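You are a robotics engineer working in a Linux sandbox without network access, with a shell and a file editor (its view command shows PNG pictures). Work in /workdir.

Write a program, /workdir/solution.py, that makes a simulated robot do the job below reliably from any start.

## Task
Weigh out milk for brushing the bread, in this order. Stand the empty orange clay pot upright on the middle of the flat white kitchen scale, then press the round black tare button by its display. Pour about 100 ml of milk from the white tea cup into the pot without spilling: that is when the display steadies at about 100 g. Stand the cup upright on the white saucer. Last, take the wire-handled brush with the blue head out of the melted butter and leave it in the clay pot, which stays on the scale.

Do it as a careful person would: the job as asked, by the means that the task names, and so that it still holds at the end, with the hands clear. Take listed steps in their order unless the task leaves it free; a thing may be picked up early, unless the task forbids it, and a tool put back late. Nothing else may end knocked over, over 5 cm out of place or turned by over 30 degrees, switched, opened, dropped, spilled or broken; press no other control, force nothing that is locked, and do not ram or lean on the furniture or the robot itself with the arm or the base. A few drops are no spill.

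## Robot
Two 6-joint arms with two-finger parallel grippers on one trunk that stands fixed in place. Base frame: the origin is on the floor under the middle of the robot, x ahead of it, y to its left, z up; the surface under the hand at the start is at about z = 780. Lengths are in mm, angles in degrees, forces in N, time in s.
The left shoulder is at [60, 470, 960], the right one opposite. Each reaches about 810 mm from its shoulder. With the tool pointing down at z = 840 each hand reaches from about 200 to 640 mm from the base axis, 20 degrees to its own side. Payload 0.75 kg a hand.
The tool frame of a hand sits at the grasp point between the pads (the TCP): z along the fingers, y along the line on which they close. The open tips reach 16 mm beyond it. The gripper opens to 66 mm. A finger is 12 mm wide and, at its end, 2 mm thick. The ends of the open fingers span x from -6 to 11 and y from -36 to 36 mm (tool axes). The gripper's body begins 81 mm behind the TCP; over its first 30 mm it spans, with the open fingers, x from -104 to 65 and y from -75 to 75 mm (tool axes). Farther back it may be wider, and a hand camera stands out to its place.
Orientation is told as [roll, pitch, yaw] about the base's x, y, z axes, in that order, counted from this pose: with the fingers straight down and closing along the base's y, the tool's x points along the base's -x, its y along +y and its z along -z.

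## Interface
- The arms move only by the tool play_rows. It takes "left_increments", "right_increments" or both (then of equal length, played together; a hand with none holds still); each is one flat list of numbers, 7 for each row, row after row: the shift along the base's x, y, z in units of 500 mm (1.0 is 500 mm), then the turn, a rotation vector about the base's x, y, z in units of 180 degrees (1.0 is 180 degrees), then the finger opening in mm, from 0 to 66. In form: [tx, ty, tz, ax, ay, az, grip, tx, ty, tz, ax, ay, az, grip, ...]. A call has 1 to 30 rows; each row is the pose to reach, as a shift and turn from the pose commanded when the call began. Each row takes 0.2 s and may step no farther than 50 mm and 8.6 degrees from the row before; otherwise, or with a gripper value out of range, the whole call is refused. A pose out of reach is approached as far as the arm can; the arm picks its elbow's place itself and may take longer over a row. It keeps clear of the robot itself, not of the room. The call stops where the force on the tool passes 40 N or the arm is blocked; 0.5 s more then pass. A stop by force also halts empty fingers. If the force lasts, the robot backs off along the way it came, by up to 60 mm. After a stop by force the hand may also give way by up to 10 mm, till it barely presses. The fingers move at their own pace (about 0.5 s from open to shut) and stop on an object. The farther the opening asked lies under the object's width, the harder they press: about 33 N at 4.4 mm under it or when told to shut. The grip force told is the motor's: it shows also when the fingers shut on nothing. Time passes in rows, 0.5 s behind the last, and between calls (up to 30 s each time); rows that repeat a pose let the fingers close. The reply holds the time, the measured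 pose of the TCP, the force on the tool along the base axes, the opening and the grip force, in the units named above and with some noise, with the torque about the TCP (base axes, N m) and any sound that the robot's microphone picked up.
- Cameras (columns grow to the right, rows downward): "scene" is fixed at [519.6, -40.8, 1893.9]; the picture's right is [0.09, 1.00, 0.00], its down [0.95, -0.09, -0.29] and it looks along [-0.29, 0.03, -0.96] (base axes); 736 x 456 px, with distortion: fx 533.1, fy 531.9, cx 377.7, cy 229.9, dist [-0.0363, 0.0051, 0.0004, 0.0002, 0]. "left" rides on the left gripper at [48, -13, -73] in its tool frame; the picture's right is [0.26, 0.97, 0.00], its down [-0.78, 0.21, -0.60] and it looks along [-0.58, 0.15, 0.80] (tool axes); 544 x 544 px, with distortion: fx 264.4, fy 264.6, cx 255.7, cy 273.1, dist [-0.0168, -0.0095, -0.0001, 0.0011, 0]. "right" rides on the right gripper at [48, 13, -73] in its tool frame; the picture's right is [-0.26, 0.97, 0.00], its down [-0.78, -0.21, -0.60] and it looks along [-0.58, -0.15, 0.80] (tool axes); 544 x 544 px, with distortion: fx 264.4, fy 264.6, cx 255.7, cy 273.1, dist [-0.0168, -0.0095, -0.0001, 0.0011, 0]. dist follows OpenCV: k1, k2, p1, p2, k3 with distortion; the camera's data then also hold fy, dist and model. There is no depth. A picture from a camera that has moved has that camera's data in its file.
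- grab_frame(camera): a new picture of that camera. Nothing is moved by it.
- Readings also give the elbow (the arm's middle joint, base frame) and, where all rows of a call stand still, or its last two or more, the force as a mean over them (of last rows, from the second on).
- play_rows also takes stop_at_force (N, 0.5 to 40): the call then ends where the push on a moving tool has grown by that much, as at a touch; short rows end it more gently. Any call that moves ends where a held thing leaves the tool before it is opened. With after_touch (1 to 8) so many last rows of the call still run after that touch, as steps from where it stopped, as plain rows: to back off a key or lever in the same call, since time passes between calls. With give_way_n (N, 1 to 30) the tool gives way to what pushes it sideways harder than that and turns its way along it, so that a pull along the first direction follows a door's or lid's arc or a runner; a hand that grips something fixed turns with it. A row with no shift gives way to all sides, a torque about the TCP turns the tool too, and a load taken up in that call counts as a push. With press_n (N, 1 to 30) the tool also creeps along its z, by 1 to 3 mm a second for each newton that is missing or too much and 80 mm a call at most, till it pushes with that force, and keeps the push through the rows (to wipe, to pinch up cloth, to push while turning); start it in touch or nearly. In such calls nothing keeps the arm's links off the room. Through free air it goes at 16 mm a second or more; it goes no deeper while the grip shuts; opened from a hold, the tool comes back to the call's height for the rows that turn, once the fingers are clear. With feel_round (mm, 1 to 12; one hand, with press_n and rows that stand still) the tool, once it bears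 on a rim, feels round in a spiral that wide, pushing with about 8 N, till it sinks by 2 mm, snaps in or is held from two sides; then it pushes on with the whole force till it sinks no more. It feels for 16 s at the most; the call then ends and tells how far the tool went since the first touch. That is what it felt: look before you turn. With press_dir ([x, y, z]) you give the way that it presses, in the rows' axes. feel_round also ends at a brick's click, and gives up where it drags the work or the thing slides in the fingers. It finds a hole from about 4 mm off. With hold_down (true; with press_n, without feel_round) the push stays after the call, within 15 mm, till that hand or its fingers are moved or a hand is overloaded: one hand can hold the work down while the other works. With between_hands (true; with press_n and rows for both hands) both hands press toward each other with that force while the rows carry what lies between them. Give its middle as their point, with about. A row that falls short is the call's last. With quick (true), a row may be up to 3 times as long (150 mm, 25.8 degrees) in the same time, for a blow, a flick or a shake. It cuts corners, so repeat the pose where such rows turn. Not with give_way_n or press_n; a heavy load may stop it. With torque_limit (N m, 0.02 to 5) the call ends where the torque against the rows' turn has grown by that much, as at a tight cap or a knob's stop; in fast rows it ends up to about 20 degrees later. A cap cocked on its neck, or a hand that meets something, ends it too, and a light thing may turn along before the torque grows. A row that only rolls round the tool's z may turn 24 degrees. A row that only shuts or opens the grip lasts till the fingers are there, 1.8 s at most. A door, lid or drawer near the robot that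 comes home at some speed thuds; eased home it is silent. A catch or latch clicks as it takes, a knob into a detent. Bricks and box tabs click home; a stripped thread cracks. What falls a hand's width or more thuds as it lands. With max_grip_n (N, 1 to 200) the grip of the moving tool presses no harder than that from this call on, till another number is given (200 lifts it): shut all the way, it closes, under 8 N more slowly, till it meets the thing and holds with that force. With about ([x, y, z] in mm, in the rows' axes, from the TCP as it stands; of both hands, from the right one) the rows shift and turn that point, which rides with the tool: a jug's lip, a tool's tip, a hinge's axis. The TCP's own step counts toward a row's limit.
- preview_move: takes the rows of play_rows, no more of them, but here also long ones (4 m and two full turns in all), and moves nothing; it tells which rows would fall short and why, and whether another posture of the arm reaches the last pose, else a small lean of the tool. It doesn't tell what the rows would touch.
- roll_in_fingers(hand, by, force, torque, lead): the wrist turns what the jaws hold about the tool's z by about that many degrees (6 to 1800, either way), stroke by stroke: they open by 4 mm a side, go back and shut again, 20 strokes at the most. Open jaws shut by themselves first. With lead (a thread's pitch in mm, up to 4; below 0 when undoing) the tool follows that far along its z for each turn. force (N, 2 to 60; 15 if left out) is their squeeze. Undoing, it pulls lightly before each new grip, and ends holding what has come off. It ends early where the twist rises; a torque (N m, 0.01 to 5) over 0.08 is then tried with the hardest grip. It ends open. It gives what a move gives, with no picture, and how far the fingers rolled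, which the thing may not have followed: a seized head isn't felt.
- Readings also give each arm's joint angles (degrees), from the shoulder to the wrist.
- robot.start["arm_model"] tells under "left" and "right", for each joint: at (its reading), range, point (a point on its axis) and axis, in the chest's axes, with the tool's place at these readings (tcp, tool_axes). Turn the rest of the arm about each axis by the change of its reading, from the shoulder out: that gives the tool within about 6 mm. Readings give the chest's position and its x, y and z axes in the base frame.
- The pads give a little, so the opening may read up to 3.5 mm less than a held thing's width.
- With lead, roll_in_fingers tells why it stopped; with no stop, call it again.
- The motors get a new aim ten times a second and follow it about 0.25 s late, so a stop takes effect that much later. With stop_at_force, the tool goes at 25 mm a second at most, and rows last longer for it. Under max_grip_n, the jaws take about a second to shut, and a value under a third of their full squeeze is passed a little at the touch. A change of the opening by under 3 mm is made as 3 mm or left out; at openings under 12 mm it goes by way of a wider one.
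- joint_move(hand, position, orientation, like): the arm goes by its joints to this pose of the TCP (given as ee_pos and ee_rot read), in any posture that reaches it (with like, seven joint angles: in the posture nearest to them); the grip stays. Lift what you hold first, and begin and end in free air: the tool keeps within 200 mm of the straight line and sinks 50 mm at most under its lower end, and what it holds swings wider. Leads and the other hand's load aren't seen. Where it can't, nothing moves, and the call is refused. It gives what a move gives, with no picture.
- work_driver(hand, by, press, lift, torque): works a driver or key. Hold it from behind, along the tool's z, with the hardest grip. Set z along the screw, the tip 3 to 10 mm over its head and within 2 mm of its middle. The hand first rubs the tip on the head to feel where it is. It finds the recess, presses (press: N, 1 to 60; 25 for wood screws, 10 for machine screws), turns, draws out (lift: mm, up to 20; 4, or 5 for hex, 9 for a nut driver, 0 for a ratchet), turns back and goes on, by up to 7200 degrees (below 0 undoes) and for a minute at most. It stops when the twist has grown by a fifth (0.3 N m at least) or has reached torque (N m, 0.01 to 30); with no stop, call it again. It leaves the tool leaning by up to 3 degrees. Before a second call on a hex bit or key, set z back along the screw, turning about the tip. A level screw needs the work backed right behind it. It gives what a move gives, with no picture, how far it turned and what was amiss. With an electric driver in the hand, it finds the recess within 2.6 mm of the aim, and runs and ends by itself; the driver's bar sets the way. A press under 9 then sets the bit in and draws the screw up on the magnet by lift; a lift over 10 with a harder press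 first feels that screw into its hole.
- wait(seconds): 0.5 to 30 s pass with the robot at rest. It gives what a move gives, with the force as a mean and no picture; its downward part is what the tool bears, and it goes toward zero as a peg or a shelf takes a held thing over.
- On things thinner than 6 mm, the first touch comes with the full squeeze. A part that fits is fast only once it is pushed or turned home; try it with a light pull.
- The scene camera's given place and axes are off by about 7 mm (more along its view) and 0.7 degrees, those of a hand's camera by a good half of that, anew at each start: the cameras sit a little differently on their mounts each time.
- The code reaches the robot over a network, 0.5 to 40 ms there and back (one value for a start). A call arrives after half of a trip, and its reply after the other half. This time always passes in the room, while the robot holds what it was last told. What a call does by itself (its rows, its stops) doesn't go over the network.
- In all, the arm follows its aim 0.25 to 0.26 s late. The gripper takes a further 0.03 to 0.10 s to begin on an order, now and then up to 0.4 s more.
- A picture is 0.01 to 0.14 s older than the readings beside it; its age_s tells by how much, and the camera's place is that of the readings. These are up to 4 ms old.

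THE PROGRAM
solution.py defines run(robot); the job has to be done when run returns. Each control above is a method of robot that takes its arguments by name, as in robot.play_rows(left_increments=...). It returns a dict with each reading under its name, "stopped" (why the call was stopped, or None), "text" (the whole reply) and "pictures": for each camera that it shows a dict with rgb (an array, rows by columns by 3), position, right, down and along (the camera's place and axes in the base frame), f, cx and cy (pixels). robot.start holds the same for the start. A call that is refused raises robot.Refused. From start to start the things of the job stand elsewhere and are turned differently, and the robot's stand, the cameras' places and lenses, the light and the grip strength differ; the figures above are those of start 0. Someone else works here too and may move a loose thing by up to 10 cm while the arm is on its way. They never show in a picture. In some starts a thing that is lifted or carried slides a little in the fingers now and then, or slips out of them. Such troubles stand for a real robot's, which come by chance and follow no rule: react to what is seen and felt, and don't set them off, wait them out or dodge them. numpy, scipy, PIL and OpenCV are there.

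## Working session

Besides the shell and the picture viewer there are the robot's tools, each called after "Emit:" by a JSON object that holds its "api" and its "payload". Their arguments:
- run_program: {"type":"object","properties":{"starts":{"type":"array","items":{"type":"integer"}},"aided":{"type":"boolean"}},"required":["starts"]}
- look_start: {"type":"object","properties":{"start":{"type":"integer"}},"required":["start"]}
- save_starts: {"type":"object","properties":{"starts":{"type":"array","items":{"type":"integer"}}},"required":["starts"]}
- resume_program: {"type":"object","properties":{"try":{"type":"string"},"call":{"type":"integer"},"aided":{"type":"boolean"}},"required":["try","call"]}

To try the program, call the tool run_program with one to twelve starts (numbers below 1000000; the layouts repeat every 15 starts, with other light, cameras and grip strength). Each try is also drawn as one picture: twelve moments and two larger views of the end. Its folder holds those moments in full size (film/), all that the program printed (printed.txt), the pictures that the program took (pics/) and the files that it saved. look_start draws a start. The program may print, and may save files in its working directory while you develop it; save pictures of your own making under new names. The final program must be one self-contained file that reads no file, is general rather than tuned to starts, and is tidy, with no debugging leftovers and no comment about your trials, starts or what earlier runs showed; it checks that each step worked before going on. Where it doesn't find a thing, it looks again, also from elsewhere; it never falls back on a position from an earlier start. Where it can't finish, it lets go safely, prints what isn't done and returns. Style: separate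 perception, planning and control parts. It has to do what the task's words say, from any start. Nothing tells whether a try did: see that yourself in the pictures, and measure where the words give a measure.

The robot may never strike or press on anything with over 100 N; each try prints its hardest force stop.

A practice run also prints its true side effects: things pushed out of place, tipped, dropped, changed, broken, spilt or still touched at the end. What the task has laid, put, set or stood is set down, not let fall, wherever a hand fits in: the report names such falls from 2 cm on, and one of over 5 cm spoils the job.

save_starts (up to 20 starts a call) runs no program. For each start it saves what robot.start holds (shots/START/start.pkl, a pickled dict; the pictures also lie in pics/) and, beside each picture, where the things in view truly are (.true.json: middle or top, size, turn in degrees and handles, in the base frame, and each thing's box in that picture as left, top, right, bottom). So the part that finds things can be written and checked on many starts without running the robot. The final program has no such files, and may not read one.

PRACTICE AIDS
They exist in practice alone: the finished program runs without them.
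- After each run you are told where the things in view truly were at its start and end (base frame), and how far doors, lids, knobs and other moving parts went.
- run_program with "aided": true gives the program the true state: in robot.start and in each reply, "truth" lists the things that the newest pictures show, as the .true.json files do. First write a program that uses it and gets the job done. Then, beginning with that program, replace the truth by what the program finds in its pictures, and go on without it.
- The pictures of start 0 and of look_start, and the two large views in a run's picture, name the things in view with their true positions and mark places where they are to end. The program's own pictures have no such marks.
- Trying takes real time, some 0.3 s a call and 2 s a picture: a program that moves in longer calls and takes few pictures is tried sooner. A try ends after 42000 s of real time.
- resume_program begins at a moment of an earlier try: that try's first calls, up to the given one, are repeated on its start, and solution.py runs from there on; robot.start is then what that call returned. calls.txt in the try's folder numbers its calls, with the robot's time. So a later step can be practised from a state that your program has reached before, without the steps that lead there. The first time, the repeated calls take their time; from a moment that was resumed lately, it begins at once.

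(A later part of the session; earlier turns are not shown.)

View /workdir/view/a.png

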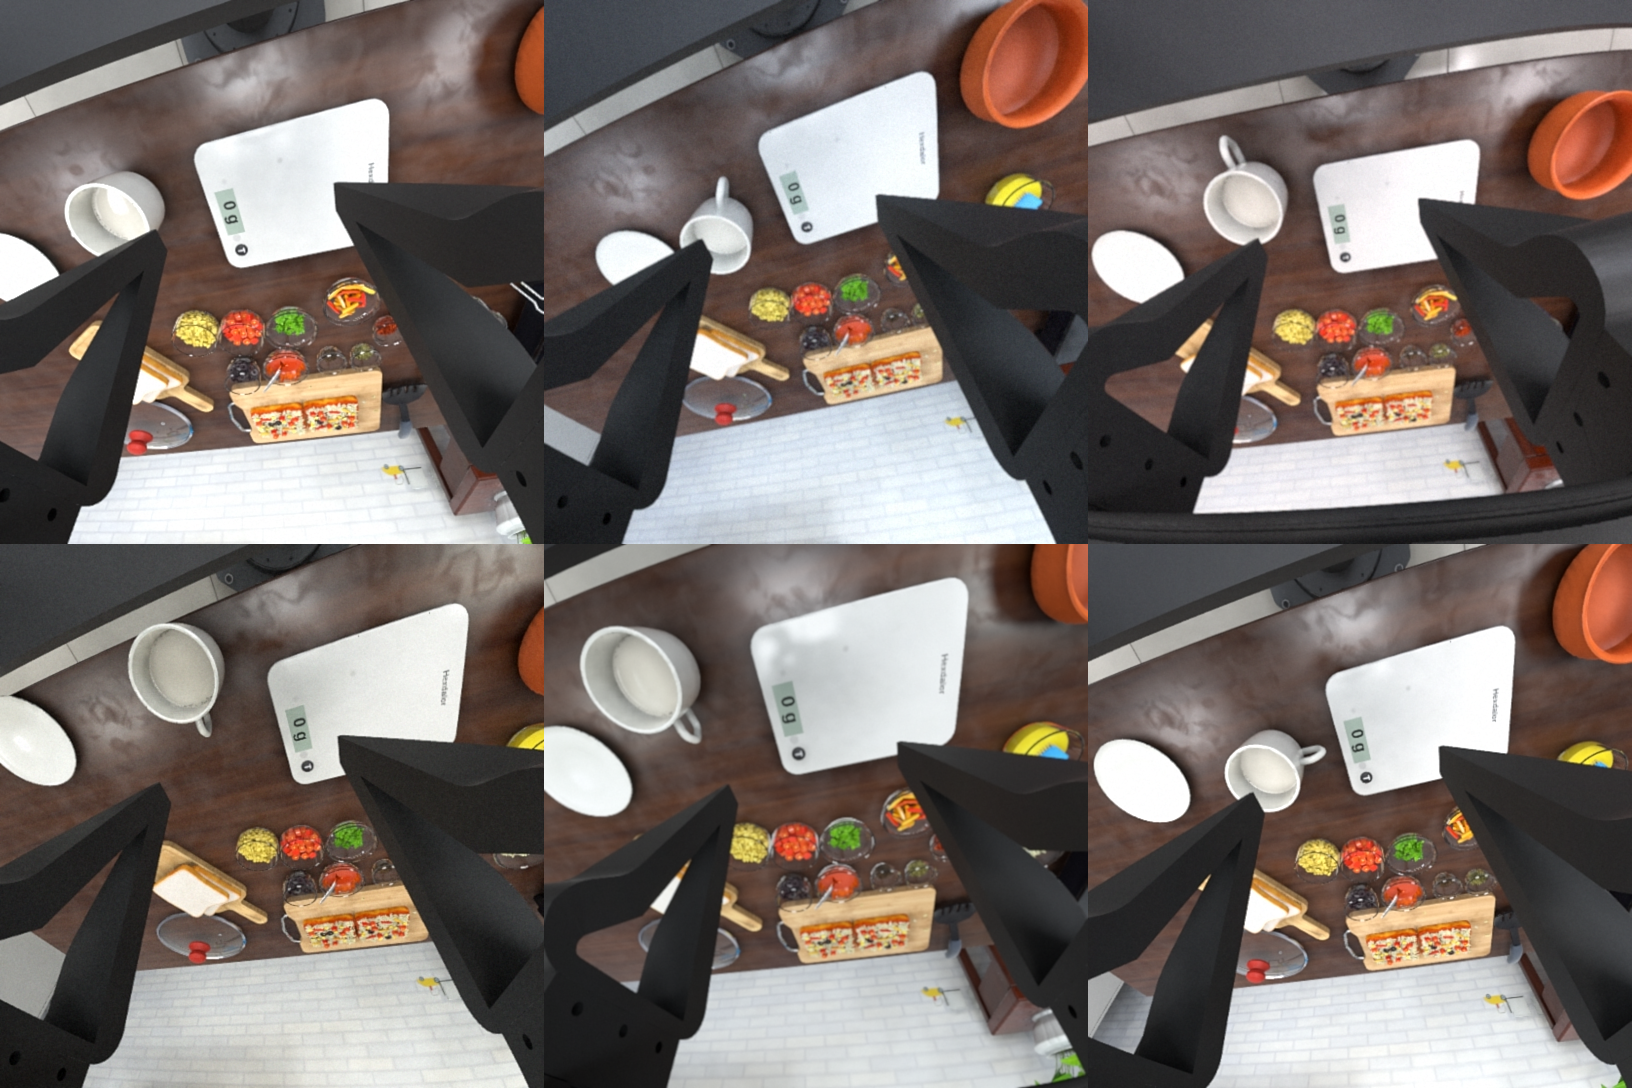

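View /workdir/view/b.png

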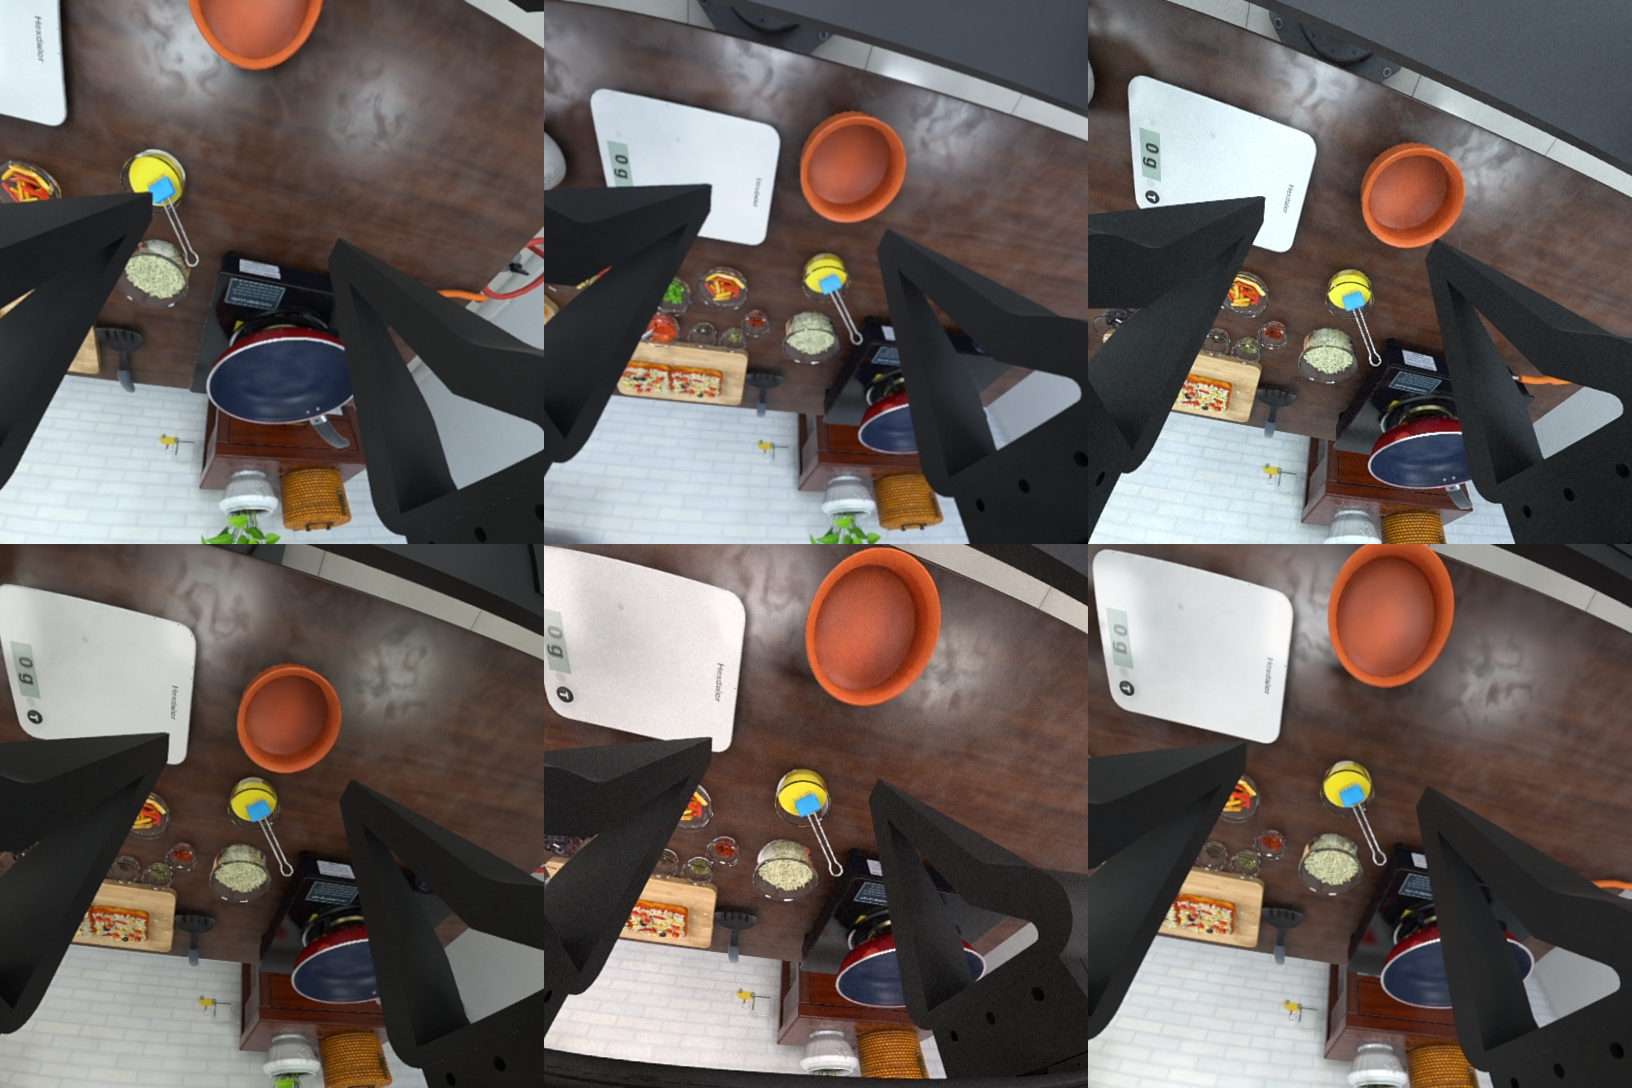

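```bash
mkdir -p /workdir/dev && cd /workdir/dev && cat > xlib.py <<'EOF'
import pickle, time
import numpy as np, cv2
from scipy.spatial.transform import Rotation as Rot
R0=np.diag([-1.,1,-1])
def rpy(r): return Rot.from_euler('xyz',r,degrees=True).as_matrix()@R0
class X:
    def __init__(s,robot):
        s.r=robot; s.last=robot.start; s.log=[('start',{},s.strip(robot.start))]
        s.cmd={h:(np.array(s.last[h+'_ee_pos'],float),rpy(s.last[h+'_ee_rot'])) for h in('left','right')}
        s.grip={h:float(s.last[h+'_grip_width']) for h in ('left','right')}
        s.truth={}
        s.upd(robot.start)
    def strip(s,d):
        return d
    def upd(s,d):
        for t in d.get('truth',[]) or []:
            if isinstance(t,dict) and 'name' in t: s.truth[t['name']]=t
    def call(s,name,**k):
        t=time.time(); d=getattr(s.r,name)(**k)
        s.log.append((name,k,d)); s.upd(d)
        if 'left_ee_pos' in d: s.last=d
        return d
    def pose(s,h): return np.array(s.last[h+'_ee_pos'],float),rpy(s.last[h+'_ee_rot'])
    def go(s,h,p=None,R=None,grip=None,step=30,ang=6,hold=1,**k):
        p0,Ra=s.cmd[h]
        p=p0 if p is None else np.array(p,float); R=Ra if R is None else R
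        if grip is not None: s.grip[h]=grip
        rv=Rot.from_matrix(R@Ra.T).as_rotvec()
        n=int(max(1,np.ceil(np.linalg.norm(p-p0)/step),np.ceil(np.degrees(np.linalg.norm(rv))/ang)))
        fr=list(np.arange(1,n+1)/n)+[1.]*hold
        done=0
        while fr:
            c,fr=fr[:30],fr[30:]
            rows=[]
            for f in c: rows+=list((f-done)*(p-p0)/500)+list((f-done)*rv/np.pi)+[s.grip[h]]
            d=s.call('play_rows',**{h+'_increments':[float(v) for v in rows]},**k)
            done=c[-1]
            if d['stopped']:
                print('STOP',d['stopped'],'|',d['text'][:600]); s.cmd[h]=s.pose(h); return d
        s.cmd[h]=(p,R)
        return d
    def rep(s,h,tag=''):
        p,R=s.pose(h); pc,Rc=s.cmd[h]; d=s.last
        print(tag,h,'t',d['time_s'],'p',p,'err',(p-pc).round(1),np.degrees(Rot.from_matrix(R@Rc.T).as_rotvec()).round(1),'F',d[h+'_force'],'T',d[h+'_wrist_torque'],'w',d[h+'_grip_width'],d[h+'_finger_force'],'q',d[h+'_joint angles'])
    def pic(s,c): return s.call('grab_frame',camera=c)
    def save(s,n='log.pkl'): pickle.dump(s.log,open(n,'wb'))
EOF
cat > e1.py <<'EOF'
def run(robot):
    x=X(robot)
    print({k:type(v) for k,v in robot.start.items()}); print(str(robot.start['truth'])[:1500])
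    print([m for m in dir(robot) if not m.startswith('_')])
    try:
        d=x.go('right',[330,-300,1050],rpy([0,0,0])); x.rep('right'); print(d['text']); print(d.keys(), d.get('pictures',{}).keys())
        d=x.pic('right'); print(d['text'],d.keys())
        x.pic('scene')
        for p,r in [([300,-220,1000],[0,0,0]),([300,-220,930],[0,0,0]),([300,-220,930],[0,0,60]),([300,-240,930],[0,0,-60]),
                    ([330,-80,930],[0,0,0]),([380,-86,860],[0,0,0]),([380,-86,930],[0,0,45]),([340,-330,950],[0,0,30]),([340,-440,900],[0,0,0]),([340,-330,950],[-30,0,0]),([340,-330,900],[0,-30,60]),([330,-400,1050],[0,0,0])]:
            x.go('right',p,rpy(r)); x.rep('right'); x.pic('right')
        for g in (40,20,8,0,66):
            x.go('right',grip=g,hold=3); x.rep('right'); x.pic('right')
        for p,r in [([300,250,1000],[0,0,0]),([260,298,920],[0,0,0]),([300,200,950],[0,0,-60]),([350,50,950],[0,0,-90]),([330,0,950],[0,0,0]),
                    ([440,220,980],[0,0,0]),([500,240,930],[0,0,44]),([480,280,930],[0,0,-46]),([500,240,930],[0,-20,0]),([350,300,1050],[0,0,0])]:
            x.go('left',p,rpy(r)); x.rep('left'); x.pic('left')
        x.pic('scene')
    finally: x.save()
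EOF
cat xlib.py e1.py > ../solution.py
```

```text
(no output)
```

Emit:
{"api": "run_program", "payload": {"starts": [0], "aided": true}}

```text
start 0: the program ran to its end; ended at 65 s after 58 calls; force stops 0; side effects: none; picture: runs/002_start0/film.png
truly, at the start (base frame, mm): clay pot middle [272.0, 298.0, 812.0], turned -71.0 degrees; kitchen scale pan top [360.0, 18.0, 798.0], turned 0.0 degrees; kitchen scale tare button middle [415.0, -86.0, 799.0], slid to -0.0 (shut 0.0, open 2.0); tea cup middle [322.0, -221.0, 823.0], turned -83.0 degrees; saucer top [377.0, -440.0, 784.0], turned 20.0 degrees; basting brush middle [509.0, 250.0, 831.0], turned 44.0 degrees; kitchen scale middle [360.0, 0.0, 789.0], turned 0.0 degrees; melted butter bowl middle [480.0, 220.0, 802.0], turned -90.0 degrees; bell pepper strip middle [504.0, 58.0, 811.0], turned 83.0 degrees; bell pepper strip middle [513.0, 36.0, 805.0], turned -47.0 degrees; bell pepper strip middle [511.0, 63.0, 803.0], turned -111.0 degrees; bell pepper strip middle [512.0, 75.0, 808.0], turned 56.0 degrees; bell pepper strip middle [518.0, 57.0, 805.0], turned 66.0 degrees; bell pepper strip middle [521.0, 46.0, 800.0], turned 109.0 degrees; bell pepper strip middle [532.0, 62.0, 809.0], turned -106.0 degrees; bell pepper strip middle [536.0, 42.0, 801.0], turned 20.0 degrees
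truly, at the end (base frame, mm): clay pot middle [272.0, 298.0, 812.0], turned -71.0 degrees; kitchen scale pan top [360.0, 18.0, 798.0], turned 0.0 degrees; kitchen scale tare button middle [415.0, -86.0, 799.0], slid to -0.0 (shut 0.0, open 2.0); tea cup middle [322.0, -221.0, 823.0], turned -83.0 degrees; saucer top [377.0, -440.0, 784.0], turned 20.0 degrees; basting brush middle [509.0, 250.0, 831.0], turned 44.0 degrees; saucer middle [377.0, -440.0, 788.0], turned 20.0 degrees; melted butter bowl middle [480.0, 220.0, 802.0], turned -90.0 degrees; bell pepper strip middle [512.0, 75.0, 808.0], turned 56.0 degrees; bell pepper strip middle [504.0, 58.0, 811.0], turned 83.0 degrees; bell pepper strip middle [511.0, 63.0, 803.0], turned -111.0 degrees; grated cheese bowl middle [632.0, 230.0, 807.0], turned -90.0 degrees; bell pepper strip middle [539.0, 75.0, 804.0], turned -176.0 degrees; bell pepper strip middle [518.0, 57.0, 805.0], turned 66.0 degrees; bell pepper strip middle [532.0, 62.0, 809.0], turned -106.0 degrees; bread slice middle [626.0, -376.0, 813.0]
truly, parts that move: kitchen scale tare button slides from 0 (shut) to 2 (open) mm: -0 at the start, -0 to -0 on the way, -0 at the end
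0.21, -0.3, -0.01] w 40.0 0.1 q [13.6, -16.0, 0.0, 107.4, 1.1, 88.3, 13.6]
 right t 35.2 p [ 326.8 -402.  1057.4] err [-3.2 -2.   7.4] [ 1.  -0.  -0.1] F [-6.8, -1.5, -3.9] T [0.13, -0.15, -0.01] w 20.0 0.1 q [13.6, -15.9, 0.0, 107.4, 1.0, 88.3, 13.6]
 right t 36.5 p [ 326.9 -401.8 1057.5] err [-3.1 -1.8  7.5] [ 1.1 -0.  -0.1] F [-6.8, -0.5, -1.9] T [-0.13, 0.04, -0.02] w 8.0 0.0 q [13.6, -15.9, 0.0, 107.4, 1.1, 88.3, 13.6]
 right t 38.0 p [ 327.1 -402.1 1057.6] err [-2.9 -2.1  7.6] [ 1.  -0.1 -0.1] F [-6.2, -0.7, -3.8] T [0.17, -0.16, 0.03] w 0.0 25.5 q [13.6, -15.9, 0.0, 107.3, 1.0, 88.3, 13.6]
 right t 39.8 p [ 327.7 -401.8 1057.8] err [-2.3 -1.8  7.8] [ 1.  -0.1 -0.1] F [-8.3, -2.8, -4.2] T [0.16, -0.16, 0.0] w 65.6 0.0 q [13.6, -15.9, 0.0, 107.3, 1.0, 88.3, 13.6]
 left t 41.5 p [299.5 249.9 997.4] err [-0.5 -0.1 -2.6] [ 1.   0.8 -0.1] F [11.0, -8.3, 2.9] T [0.24, 0.41, 0.01] w 66.0 0.1 q [42.7, -4.2, 0.0, 107.0, -0.2, 78.5, 42.6]
 left t 43.0 p [257.2 298.4 921.8] err [-2.8  0.4  1.8] [ 0.8  0.6 -0.1] F [10.0, -9.7, 1.0] T [0.25, 0.4, 0.06] w 66.0 0.0 q [41.1, -10.9, 0.0, 129.7, -0.2, 62.2, 41.1]
 left t 45.8 p [299.3 203.5 953.2] err [-0.7  3.5  3.2] [-0.7  0.   0.3] F [-8.9, 10.5, -3.7] T [-0.3, -0.33, -0.01] w 66.0 0.1 q [47.8, 2.9, 0.0, 107.3, 0.5, 69.3, -12.1]
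 left t 47.7 p [349.2  53.6 947. ] err [-0.8  3.6 -3. ] [-0.4  0.8  0.5] F [-11.4, 17.4, -4.6] T [-0.38, -0.27, 0.01] w 66.0 0.1 q [54.9, 32.1, 0.0, 64.8, 0.9, 83.3, -34.8]
 left t 51.4 p [329.4   3.3 949.5] err [-0.6  3.3 -0.5] [ 0.3 -0.5 -0.2] F [-12.4, 23.1, -6.9] T [-0.44, -0.14, -0.03] w 66.0 0.0 q [60.2, 40.1, 0.0, 50.3, -0.6, 89.6, 59.9]
 left t 53.9 p [438.6 218.6 967.4] err [ -1.4  -1.4 -12.6] [ 1.   0.9 -0. ] F [14.3, -10.9, 0.8] T [0.12, -0.01, 0.02] w 66.0 0.0 q [33.7, 21.1, 0.0, 78.8, -0.3, 81.5, 33.7]
 left t 56.3 p [496.2 239.6 930.8] err [-3.8 -0.4  0.8] [ 0.8 -0.1 -0.3] F [-17.0, 8.9, -2.5] T [-0.19, -0.2, -0.01] w 66.0 0.0 q [28.1, 29.7, 0.0, 71.9, -0.7, 78.7, 71.9]
 left t 60.2 p [477.2 280.7 916.5] err [ -2.8   0.7 -13.5] [0.  2.4 0.1] F [18.1, -9.2, 0.1] T [0.27, 0.39, -0.02] w 66.0 0.1 q [24.0, 24.8, 0.0, 82.9, 0.9, 74.5, -22.2]
 left t 62.7 p [497.3 242.5 916.1] err [ -2.7   2.5 -13.9] [ 0.9  1.5 -0.1] F [15.9, -9.3, -0.4] T [0.2, 0.4, 0.13] w 66.0 0.0 q [31.6, 20.7, 0.0, 91.6, -12.9, 53.0, 37.8]
 left t 64.8 p [ 353.9  301.1 1045. ] err [ 3.9  1.1 -5. ] [ 0.5  0.5 -0.2] F [10.2, -6.6, 0.2] T [-0.15, -0.42, 0.06] w 66.0 0.1 q [30.0, -3.4, 0.0, 96.8, -0.2, 87.2, 29.8]
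```

```bash
cd /workdir; ls runs/002_start0 runs/002_start0/pics | head -100; cut -c1-900 runs/002_start0/printed.txt | head -70; head -20 runs/002_start0/calls.txt | cut -c1-200
```

```text
runs/002_start0:
calls.txt
film
film.png
log.pkl
pics
printed.txt
solution.py

runs/002_start0/pics:
000_left.json
000_left.png
000_right.json
000_right.png
000_scene.json
000_scene.png
002_right.json
002_right.png
003_scene.json
003_scene.png
005_right.json
005_right.png
007_right.json
007_right.png
010_right.json
010_right.png
012_right.json
012_right.png
015_right.json
015_right.png
017_right.json
017_right.png
019_right.json
019_right.png
022_right.json
022_right.png
024_right.json
024_right.png
026_right.json
026_right.png
029_right.json
029_right.png
031_right.json
031_right.png
033_right.json
033_right.png
036_right.json
036_right.png
038_right.json
038_right.png
040_right.json
040_right.png
042_right.json
042_right.png
045_left.json
045_left.png
047_left.json
047_left.png
049_left.json
049_left.png
052_left.json
052_left.png
054_left.json
054_left.png
057_left.json
057_left.png
059_left.json
059_left.png
062_left.json
062_left.png
064_left.json
064_left.png
066_left.json
066_left.png
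067_scene.json
067_scene.png
{'stopped': <class 'NoneType'>, 'text': <class 'str'>, 'time_s': <class 'float'>, 'left_ee_pos': <class 'list'>, 'left_ee_rot': <class 'list'>, 'left_force': <class 'list'>, 'left_wrist_torque': <class 'list'>, 'left_grip_width': <class 'float'>, 'left_finger_force': <class 'float'>, 'left_joint angles': <class 'list'>, 'left_elbow': <class 'list'>, 'right_ee_pos': <class 'list'>, 'right_ee_rot': <class 'list'>, 'right_force': <class 'list'>, 'right_wrist_torque': <class 'list'>, 'right_grip_width': <class 'float'>, 'right_finger_force': <class 'float'>, 'right_joint angles': <class 'list'>, 'right_elbow': <class 'list'>, 'chest position': <class 'list'>, 'chest axes': <class 'list'>, 'truth': <class 'list'>, 'pictures': <class 'dict'>, 'arm_model': <class 'dict'>}
[{'name': 'clay pot', 'centre': [272.0, 298.0, 812.0], 'size': [120.0, 117.0, 63.0], 'yaw': -71.0, 'tilt': 0, 'foot_top_z': [780.0, 843.0]}, {'name': 'kitchen scale pan', 'top': [360.0, 18.0, 798.0], 'size': [146.0, 140.0], 'yaw': 0.0}, {'name': 'kitchen scale tare button', 'centre': [415.0, -86.0, 799.0], 'handles': [[415.0, -86.0, 801.0]], 'moves': 'slides', 'axis': [0.0, 0.0, -1.0], 'now': -0.0, 'shut_open': [0.0, 2.0]}, {'name': 'tea cup', 'centre': [322.0, -221.0, 823.0], 'size': [122.0, 86.0, 85.0], 'yaw': -83.0, 'tilt': 0, 'foot_top_z': [780.0, 865.0]}, {'name': 'saucer', 'top': [377.0, -440.0, 784.0], 'size': [69.0, 69.0], 'yaw': 20.0}, {'name': 'basting brush', 'centre': [509.0, 250.0, 831.0], 'size': [148.0, 34.0, 9.0], 'yaw': 44.0, 'tilt': 36, 'foot_top_z': [784.0, 878.0]}, {'name': 'kitchen scale', 'centre': [360.0, 0.0, 789.0], 'size': [170.0, 220.0, 18.0], 'yaw': 0.0, 'tilt
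['Refused', 'start']
 right t 2.8 p [ 330.8 -300.7 1051.2] err [ 0.8 -0.7  1.2] [ 0.1  0.9 -0. ] F [12.1, 9.0, 6.0] T [-0.29, 0.25, -0.01] w 66.0 0.1 q [31.7, -7.0, 0.0, 99.7, 0.5, 88.1, 31.6]
time_s: 2.8
left_ee_pos: [383.8, 313.0, 1094.2]
left_ee_rot: [0.3, 0.5, 0.0]
left_force: [2.6, -1.3, 2.1]
left_wrist_torque: [0.11, 0.13, 0.03]
left_grip_width: 66.0
left_finger_force: 0.0
left_joint angles: [25.9, 0.8, 0.0, 82.5, -0.1, 97.3, 25.8]
left_elbow: [116.8, 441.9, 1258.8]
right_ee_pos: [330.8, -300.7, 1051.2]
right_ee_rot: [0.1, 0.9, 0.0]
right_force: [12.1, 9.0, 6.0]
right_wrist_torque: [-0.29, 0.25, -0.01]
right_grip_width: 66.0
right_finger_force: 0.1
right_joint angles: [31.7, -7.0, 0.0, 99.7, 0.5, 88.1, 31.6]
right_elbow: [78.9, -457.6, 1265.1]
right joints allow a turn about the tool's z of: [140.0, -200.0]
chest position: [0.0, -0.1, 960.0]
chest axes: [[1.0, 0.0, 0.0], [0.0, 1.0, 0.0], [0.0, 0.0, 1.0]]
dict_keys(['stopped', 'text', 'time_s', 'left_ee_pos', 'left_ee_rot', 'left_force', 'left_wrist_torque', 'left_grip_width', 'left_finger_force', 'left_joint angles', 'left_elbow', 'right_ee_pos', 'right_ee_rot', 'right_force', 'right_wrist_torque', 'right_grip_width', 'right_finger_force', 'right_joint angles', 'right_elbow', "right joints allow a turn about the tool's z of", 'chest position', 'chest axes', 'truth', 'pictures']) dict_keys([])
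taken dict_keys(['stopped', 'text', 'taken', 'truth', 'pictures'])
 right t 4.3 p [ 298.8 -222.4 1009.9] err [-1.2 -2.4  9.9] [ 1.3 -0.5  0. ] F [2.1, -0.5, 6.7] T [-0.18, 0.3, -0.01] w 66.0 0.0 q [45.7, -2.9, 0.0, 103.1, 0.6, 78.5, 45.6]
 right t 5.6 p [ 299.6 -221.7  941.9] err [-0.4 -1.7 11.9] [ 1.3 -0.6 -0.1] F [1.5, -0.3, 7.5] T [-0.22, 0.28, -0.02] w 66.0 0.1 q [45.8, 1.0, 0.0, 112.1, 0.5, 65.6, 45.6]
 right t 8.4 p [ 297.2 -222.9  937. ] err [-2.8 -2.9  7. ] [ 0.6  1.3 -0.2] F [-8.0, -7.8, -2.6] T [0.15, -0.02, -0.07] w 66.0 0.1 q [45.4, 1.9, 0.0, 111.9, 1.4, 66.6, -15.0]
 right t 13.1 p [ 298.7 -241.2  930.4] err [-1.3 -1.2  0.4] [-1.1 -0.3  0.3] F [11.1, 9.9, -0.5] T [-0.12, 0.03, 0.09] w 66.0 0.1 q [44.4, 0.4, 0.0, 115.1, -1.1, 65.0, 104.5]
 right t 15.8 p [328.8 -84.4 935.9] err [-1.2 -4.4  5.9] [ 0.5 -0.2 -0.4] F [-10.5, -16.0, -3.4] T [0.23, -0.29, 0.0] w 66.0 0.1 q [55.1, 24.3, 0.0, 79.9, 0.2, 75.4, 55.3]
 right t 17.2 p [376.1 -92.5 866.4] err [-3.9 -6.5  6.4] [0.2 0.1 0.2] F [-11.5, -14.1, 1.8] T [-0.3, 0.14, 0.02] w 66.0 0.3 q [50.0, 33.2, 0.0, 78.8, 0.3, 68.0, 49.7]
 right t 19.5 p [374.6 -92.2 913.6] err [ -5.4  -6.2 -16.4] [-1.2  2.6  0.1] F [-1.4, -0.3, -8.8] T [0.15, -0.32, 0.02] w 66.0 0.1 q [49.7, 32.0, 0.0, 71.6, 1.3, 79.2, 4.3]
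 right t 22.0 p [ 338.2 -329.2  952. ] err [-1.8  0.8  2. ] [0.8 1.5 0.1] F [13.6, 7.9, -0.5] T [0.16, -0.14, -0.04] w 66.0 0.0 q [26.0, -4.3, 0.0, 116.2, 1.4, 69.2, -4.7]
 right t 23.7 p [ 338.2 -440.6  908.1] err [-1.8 -0.6  8.1] [1.2 0.7 0.5] F [9.7, 1.8, 1.4] T [-0.13, 0.32, 0.02] w 66.0 0.1 q [5.1, -6.3, 0.0, 127.8, 1.4, 59.1, 3.8]
 right t 25.5 p [ 333.7 -333.7  957.6] err [-6.3 -3.7  7.6] [1.2 0.  0.2] F [-10.2, -9.5, -3.1] T [0.37, -0.1, 0.09] w 66.0 0.0 q [40.4, 4.8, 0.0, 109.1, -21.6, 86.0, 45.5]
 right t 29.0 p [ 339.1 -331.5  911.4] err [-0.9 -1.5 11.4] [0.9 0.2 1. ] F [-0.1, 1.8, 5.4] T [-0.16, -0.29, -0.12] w 66.0 0.2 q [11.8, -11.5, 0.0, 139.1, 39.1, 38.4, -77.2]
 right t 32.1 p [ 327.  -401.1 1056.8] err [-3.  -1.1  6.8] [1.2 0.  0.3] F [-10.8, -2.5, -8.2] T [0.21, -0.28, 0.05] w 66.0 0.0 q [13.6, -16.0, 0.0, 107.5, 1.2, 88.2, 13.2]
 right t 33.7 p [ 327.  -401.5 1057.1] err [-3.  -1.5  7.1] [ 1.1 -0.  -0.1] F [-8.8, -1.9, -6.6] T [0.21, -0.3, -0.01] w 40.0 0.1 q [13.6, -16.0, 0.0, 107.4, 1.1, 88.3, 13.6]
 right t 35.2 p [ 326.8 -402.  1057.4] err [-3.2 -2.   7.4] [ 1.  -0.  -0.1] F [-6.8, -1.5, -3.9] T [0.13, -0.15, -0.01] w 20.0 0.1 q [13.6, -15.9, 0.0, 107.4, 1.0, 88.3, 13.6]
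 right t 36.5 p [ 326.9 -401.8 1057.5] err [-3.1 -1.8  7.5] [ 1.1 -0.  -0.1] F [-6.8, -0.5, -1.9] T [-0.13, 0.04, -0.02] w 8.0 0.0 q [13.6, -15.9, 0.0, 107.4, 1.1, 88.3, 13.6]
 right t 38.0 p [ 327.1 -402.1 1057.6] err [-2.9 -2.1  7.6] [ 1.  -0.1 -0.1] F [-6.2, -0.7, -3.8] T [0.17, -0.16, 0.03] w 0.0 25.5 q [13.6, -15.9, 0.0, 107.3, 1.0, 88.3, 13.6]
 right t 39.8 p [ 327.7 -401.8 1057.8] err [-2.3 -1.8  7.8] [ 1.  -0.1 -0.1] F [-8.3, -2.8, -4.2] T [0.16, -0.16, 0.0] w 65.6 0.0 q [13.6, -15.9, 0.0, 107.3, 1.0, 88.3, 13.6]
 left t 41.5 p [299.5 249.9 997.4] err [-0.5 -0.1 -2.6] [ 1.   0.8 -0.1] F [11.0, -8.3, 2.9] T [0.24, 0.41, 0.01] w 66.0 0.1 q [42.7, -4.2, 0.0, 107.0, -0.2, 78.5, 42.6]
 left t 43.0 p [257.2 298.4 921.8] err [-2.8  0.4  1.8] [ 0.8  0.6 -0.1] F [10.0, -9.7, 1.0] T [0.25, 0.4, 0.06] w 66.0 0.0 q [41.1, -10.9, 0.0, 129.7, -0.2, 62.2, 41.1]
 left t 45.8 p [299.3 203.5 953.2] err [-0.7  3.5  3.2] [-0.7  0.   0.3] F [-8.9, 10.5, -3.7] T [-0.3, -0.33, -0.01] w 66.0 0.1 q [47.8, 2.9, 0.0, 107.3, 0.5, 69.3, -12.1]
 left t 47.7 p [349.2  53.6 947. ] err [-0.8  3.6 -3. ] [-0.4  0.8  0.5] F [-11.4, 17.4, -4.6] T [-0.38, -0.27, 0.01] w 66.0 0.1 q [54.9, 32.1, 0.0, 64.8, 0.9, 83.3, -34.8]
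 left t 51.4 p [329.4   3.3 949.5] err [-0.6  3.3 -0.5] [ 0.3 -0.5 -0.2] F [-12.4, 23.1, -6.9] T [-0.44, -0.14, -0.03] w 66.0 0.0 q [60.2, 40.1, 0.0, 50.3, -0.6, 89.6, 59.9]
 left t 53.9 p [438.6 218.6 967.4] err [ -1.4  -1.4 -12.6] [ 1.   0.9 -0. ] F [14.3, -10.9, 0.8] T [0.12, -0.01, 0.02] w 66.0 0.0 q [33.7, 21.1, 0.0, 78.8, -0.3, 81.5, 33.7]
 left t 56.3 p [496.2 239.6 930.8] err [-3.8 -0.4  0.8] [ 0.8 -0.1 -0.3] F [-17.0, 8.9, -2.5] T [-0.19, -0.2, -0.01] w 66.0 0.0 q [28.1, 29.7, 0.0, 71.9, -0.7, 78.7, 71.9]
 left t 60.2 p [477.2 280.7 916.5] err [ -2.8   0.7 -13.5] [0.  2.4 0.1] F [18.1, -9.2, 0.1] T [0.27, 0.39, -0.02] w 66.0 0.1 q [24.0, 24.8, 0.0, 82.9, 0.9, 74.5, -22.2]
 left t 62.7 p [497.3 242.5 916.1] err [ -2.7   2.5 -13.9] [ 0.9  1.5 -0.1] F [15.9, -9.3, -0.4] T [0.2, 0.4, 0.13] w 66.0 0.0 q [31.6, 20.7, 0.0, 91.6, -12.9, 53.0, 37.8]
 left t 64.8 p [ 353.9  301.1 1045. ] err [ 3.9  1.1 -5. ] [ 0.5  0.5 -0.2] F [10.2, -6.6, 0.2] T [-0.15, -0.42, 0.06] w 66.0 0.1 q [30.0, -3.4, 0.0, 96.8, -0.2, 87.2, 29.8]
1 2.8 s play_rows
2 2.8 s grab_frame
3 2.8 s grab_frame
4 4.3 s play_rows
5 4.3 s grab_frame
6 5.6 s play_rows
7 5.6 s grab_frame
8 8.4 s play_rows
9 8.4 s grab_frame
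10 13.1 s play_rows
11 13.1 s grab_frame
12 15.8 s play_rows
13 15.8 s grab_frame
14 17.2 s play_rows
15 17.2 s grab_frame
16 19.5 s play_rows
17 19.5 s grab_frame
18 22.0 s play_rows
19 22.0 s grab_frame
20 23.7 s play_rows
```

View /workdir/runs/002_start0/film.png

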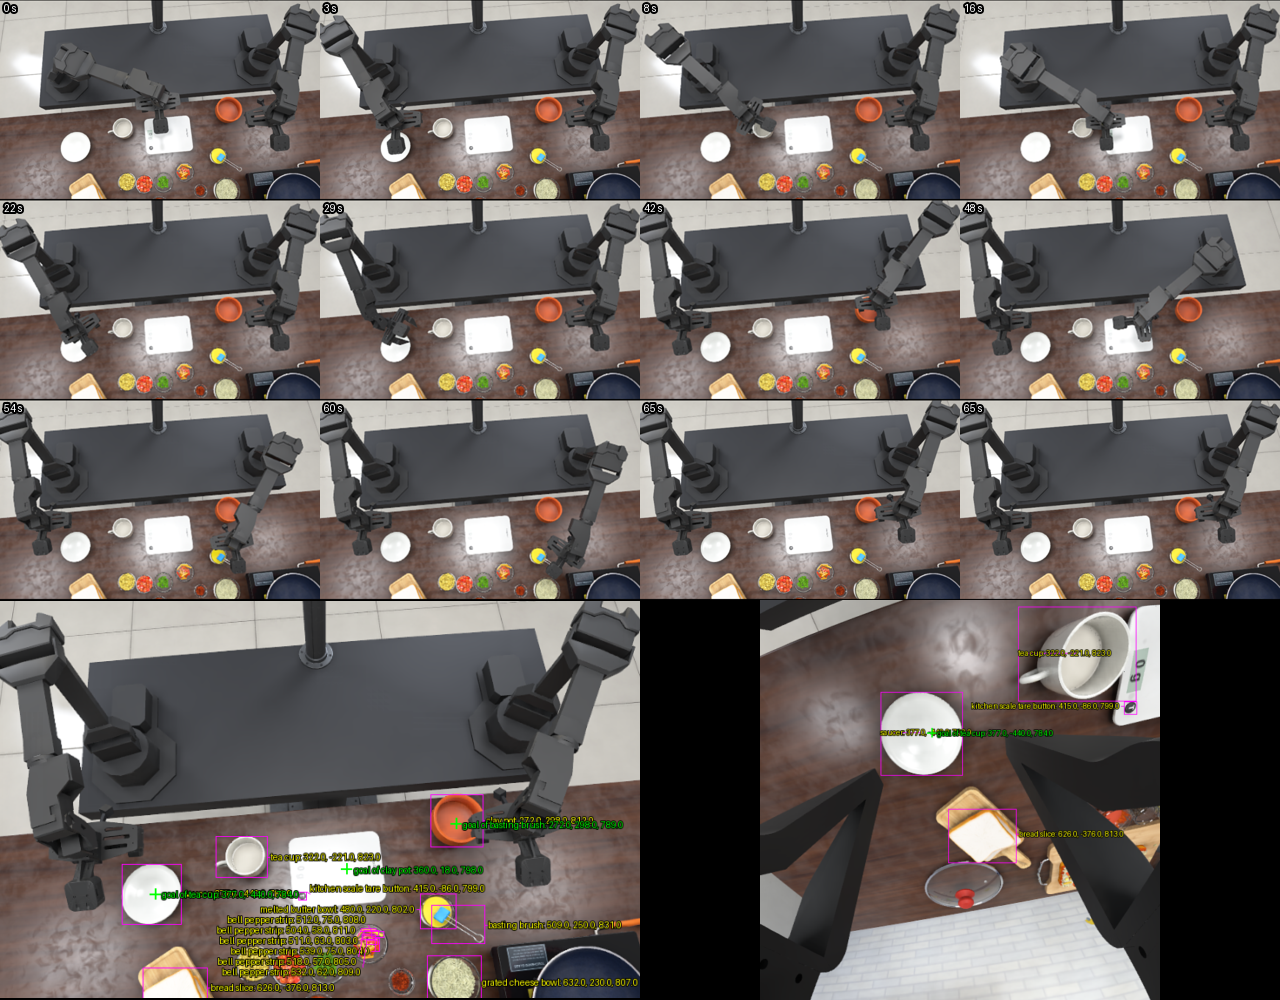

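```bash
cd /workdir; cat > dev/mont.py <<'EOF'
import sys,cv2,numpy as np,glob,os
def mont(files,out='/workdir/view/a.png',cols=3,scale=1.0,crop=None):
    ims=[]
    for f in files:
        i=cv2.imread(f) if isinstance(f,str) else f
        if crop: i=i[crop[1]:crop[3],crop[0]:crop[2]]
        if scale!=1: i=cv2.resize(i,None,fx=scale,fy=scale,interpolation=cv2.INTER_AREA if scale<1 else cv2.INTER_CUBIC)
        i=i.copy()
        if isinstance(f,str): cv2.putText(i,os.path.basename(f)[:-4],(5,18),0,.6,(0,0,255),2)
        ims.append(i)
    H=max(i.shape[0] for i in ims);W=max(i.shape[1] for i in ims)
    rows=(len(ims)+cols-1)//cols
    o=np.zeros((H*rows,W*cols,3),np.uint8)
    for k,i in enumerate(ims): o[k//cols*H:k//cols*H+i.shape[0],k%cols*W:k%cols*W+i.shape[1]]=i
    cv2.imwrite(out,o)
if __name__=='__main__':
    d=sys.argv[1]; out=sys.argv[2]; cols=int(sys.argv[3]); sc=float(sys.argv[4])
    fs=[]
    for a in sys.argv[5:]: fs+=sorted(glob.glob(f'{d}/pics/{a}*.png'))
    mont(fs,'/workdir/view/'+out+'.png',cols,sc)
EOF
python3 dev/mont.py runs/002_start0 a 3 1 005 007 010 012 017 019 024 029 040; python3 dev/mont.py runs/002_start0 b 3 1 047 049 052 059 062 064
```

```text
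(no output)
```

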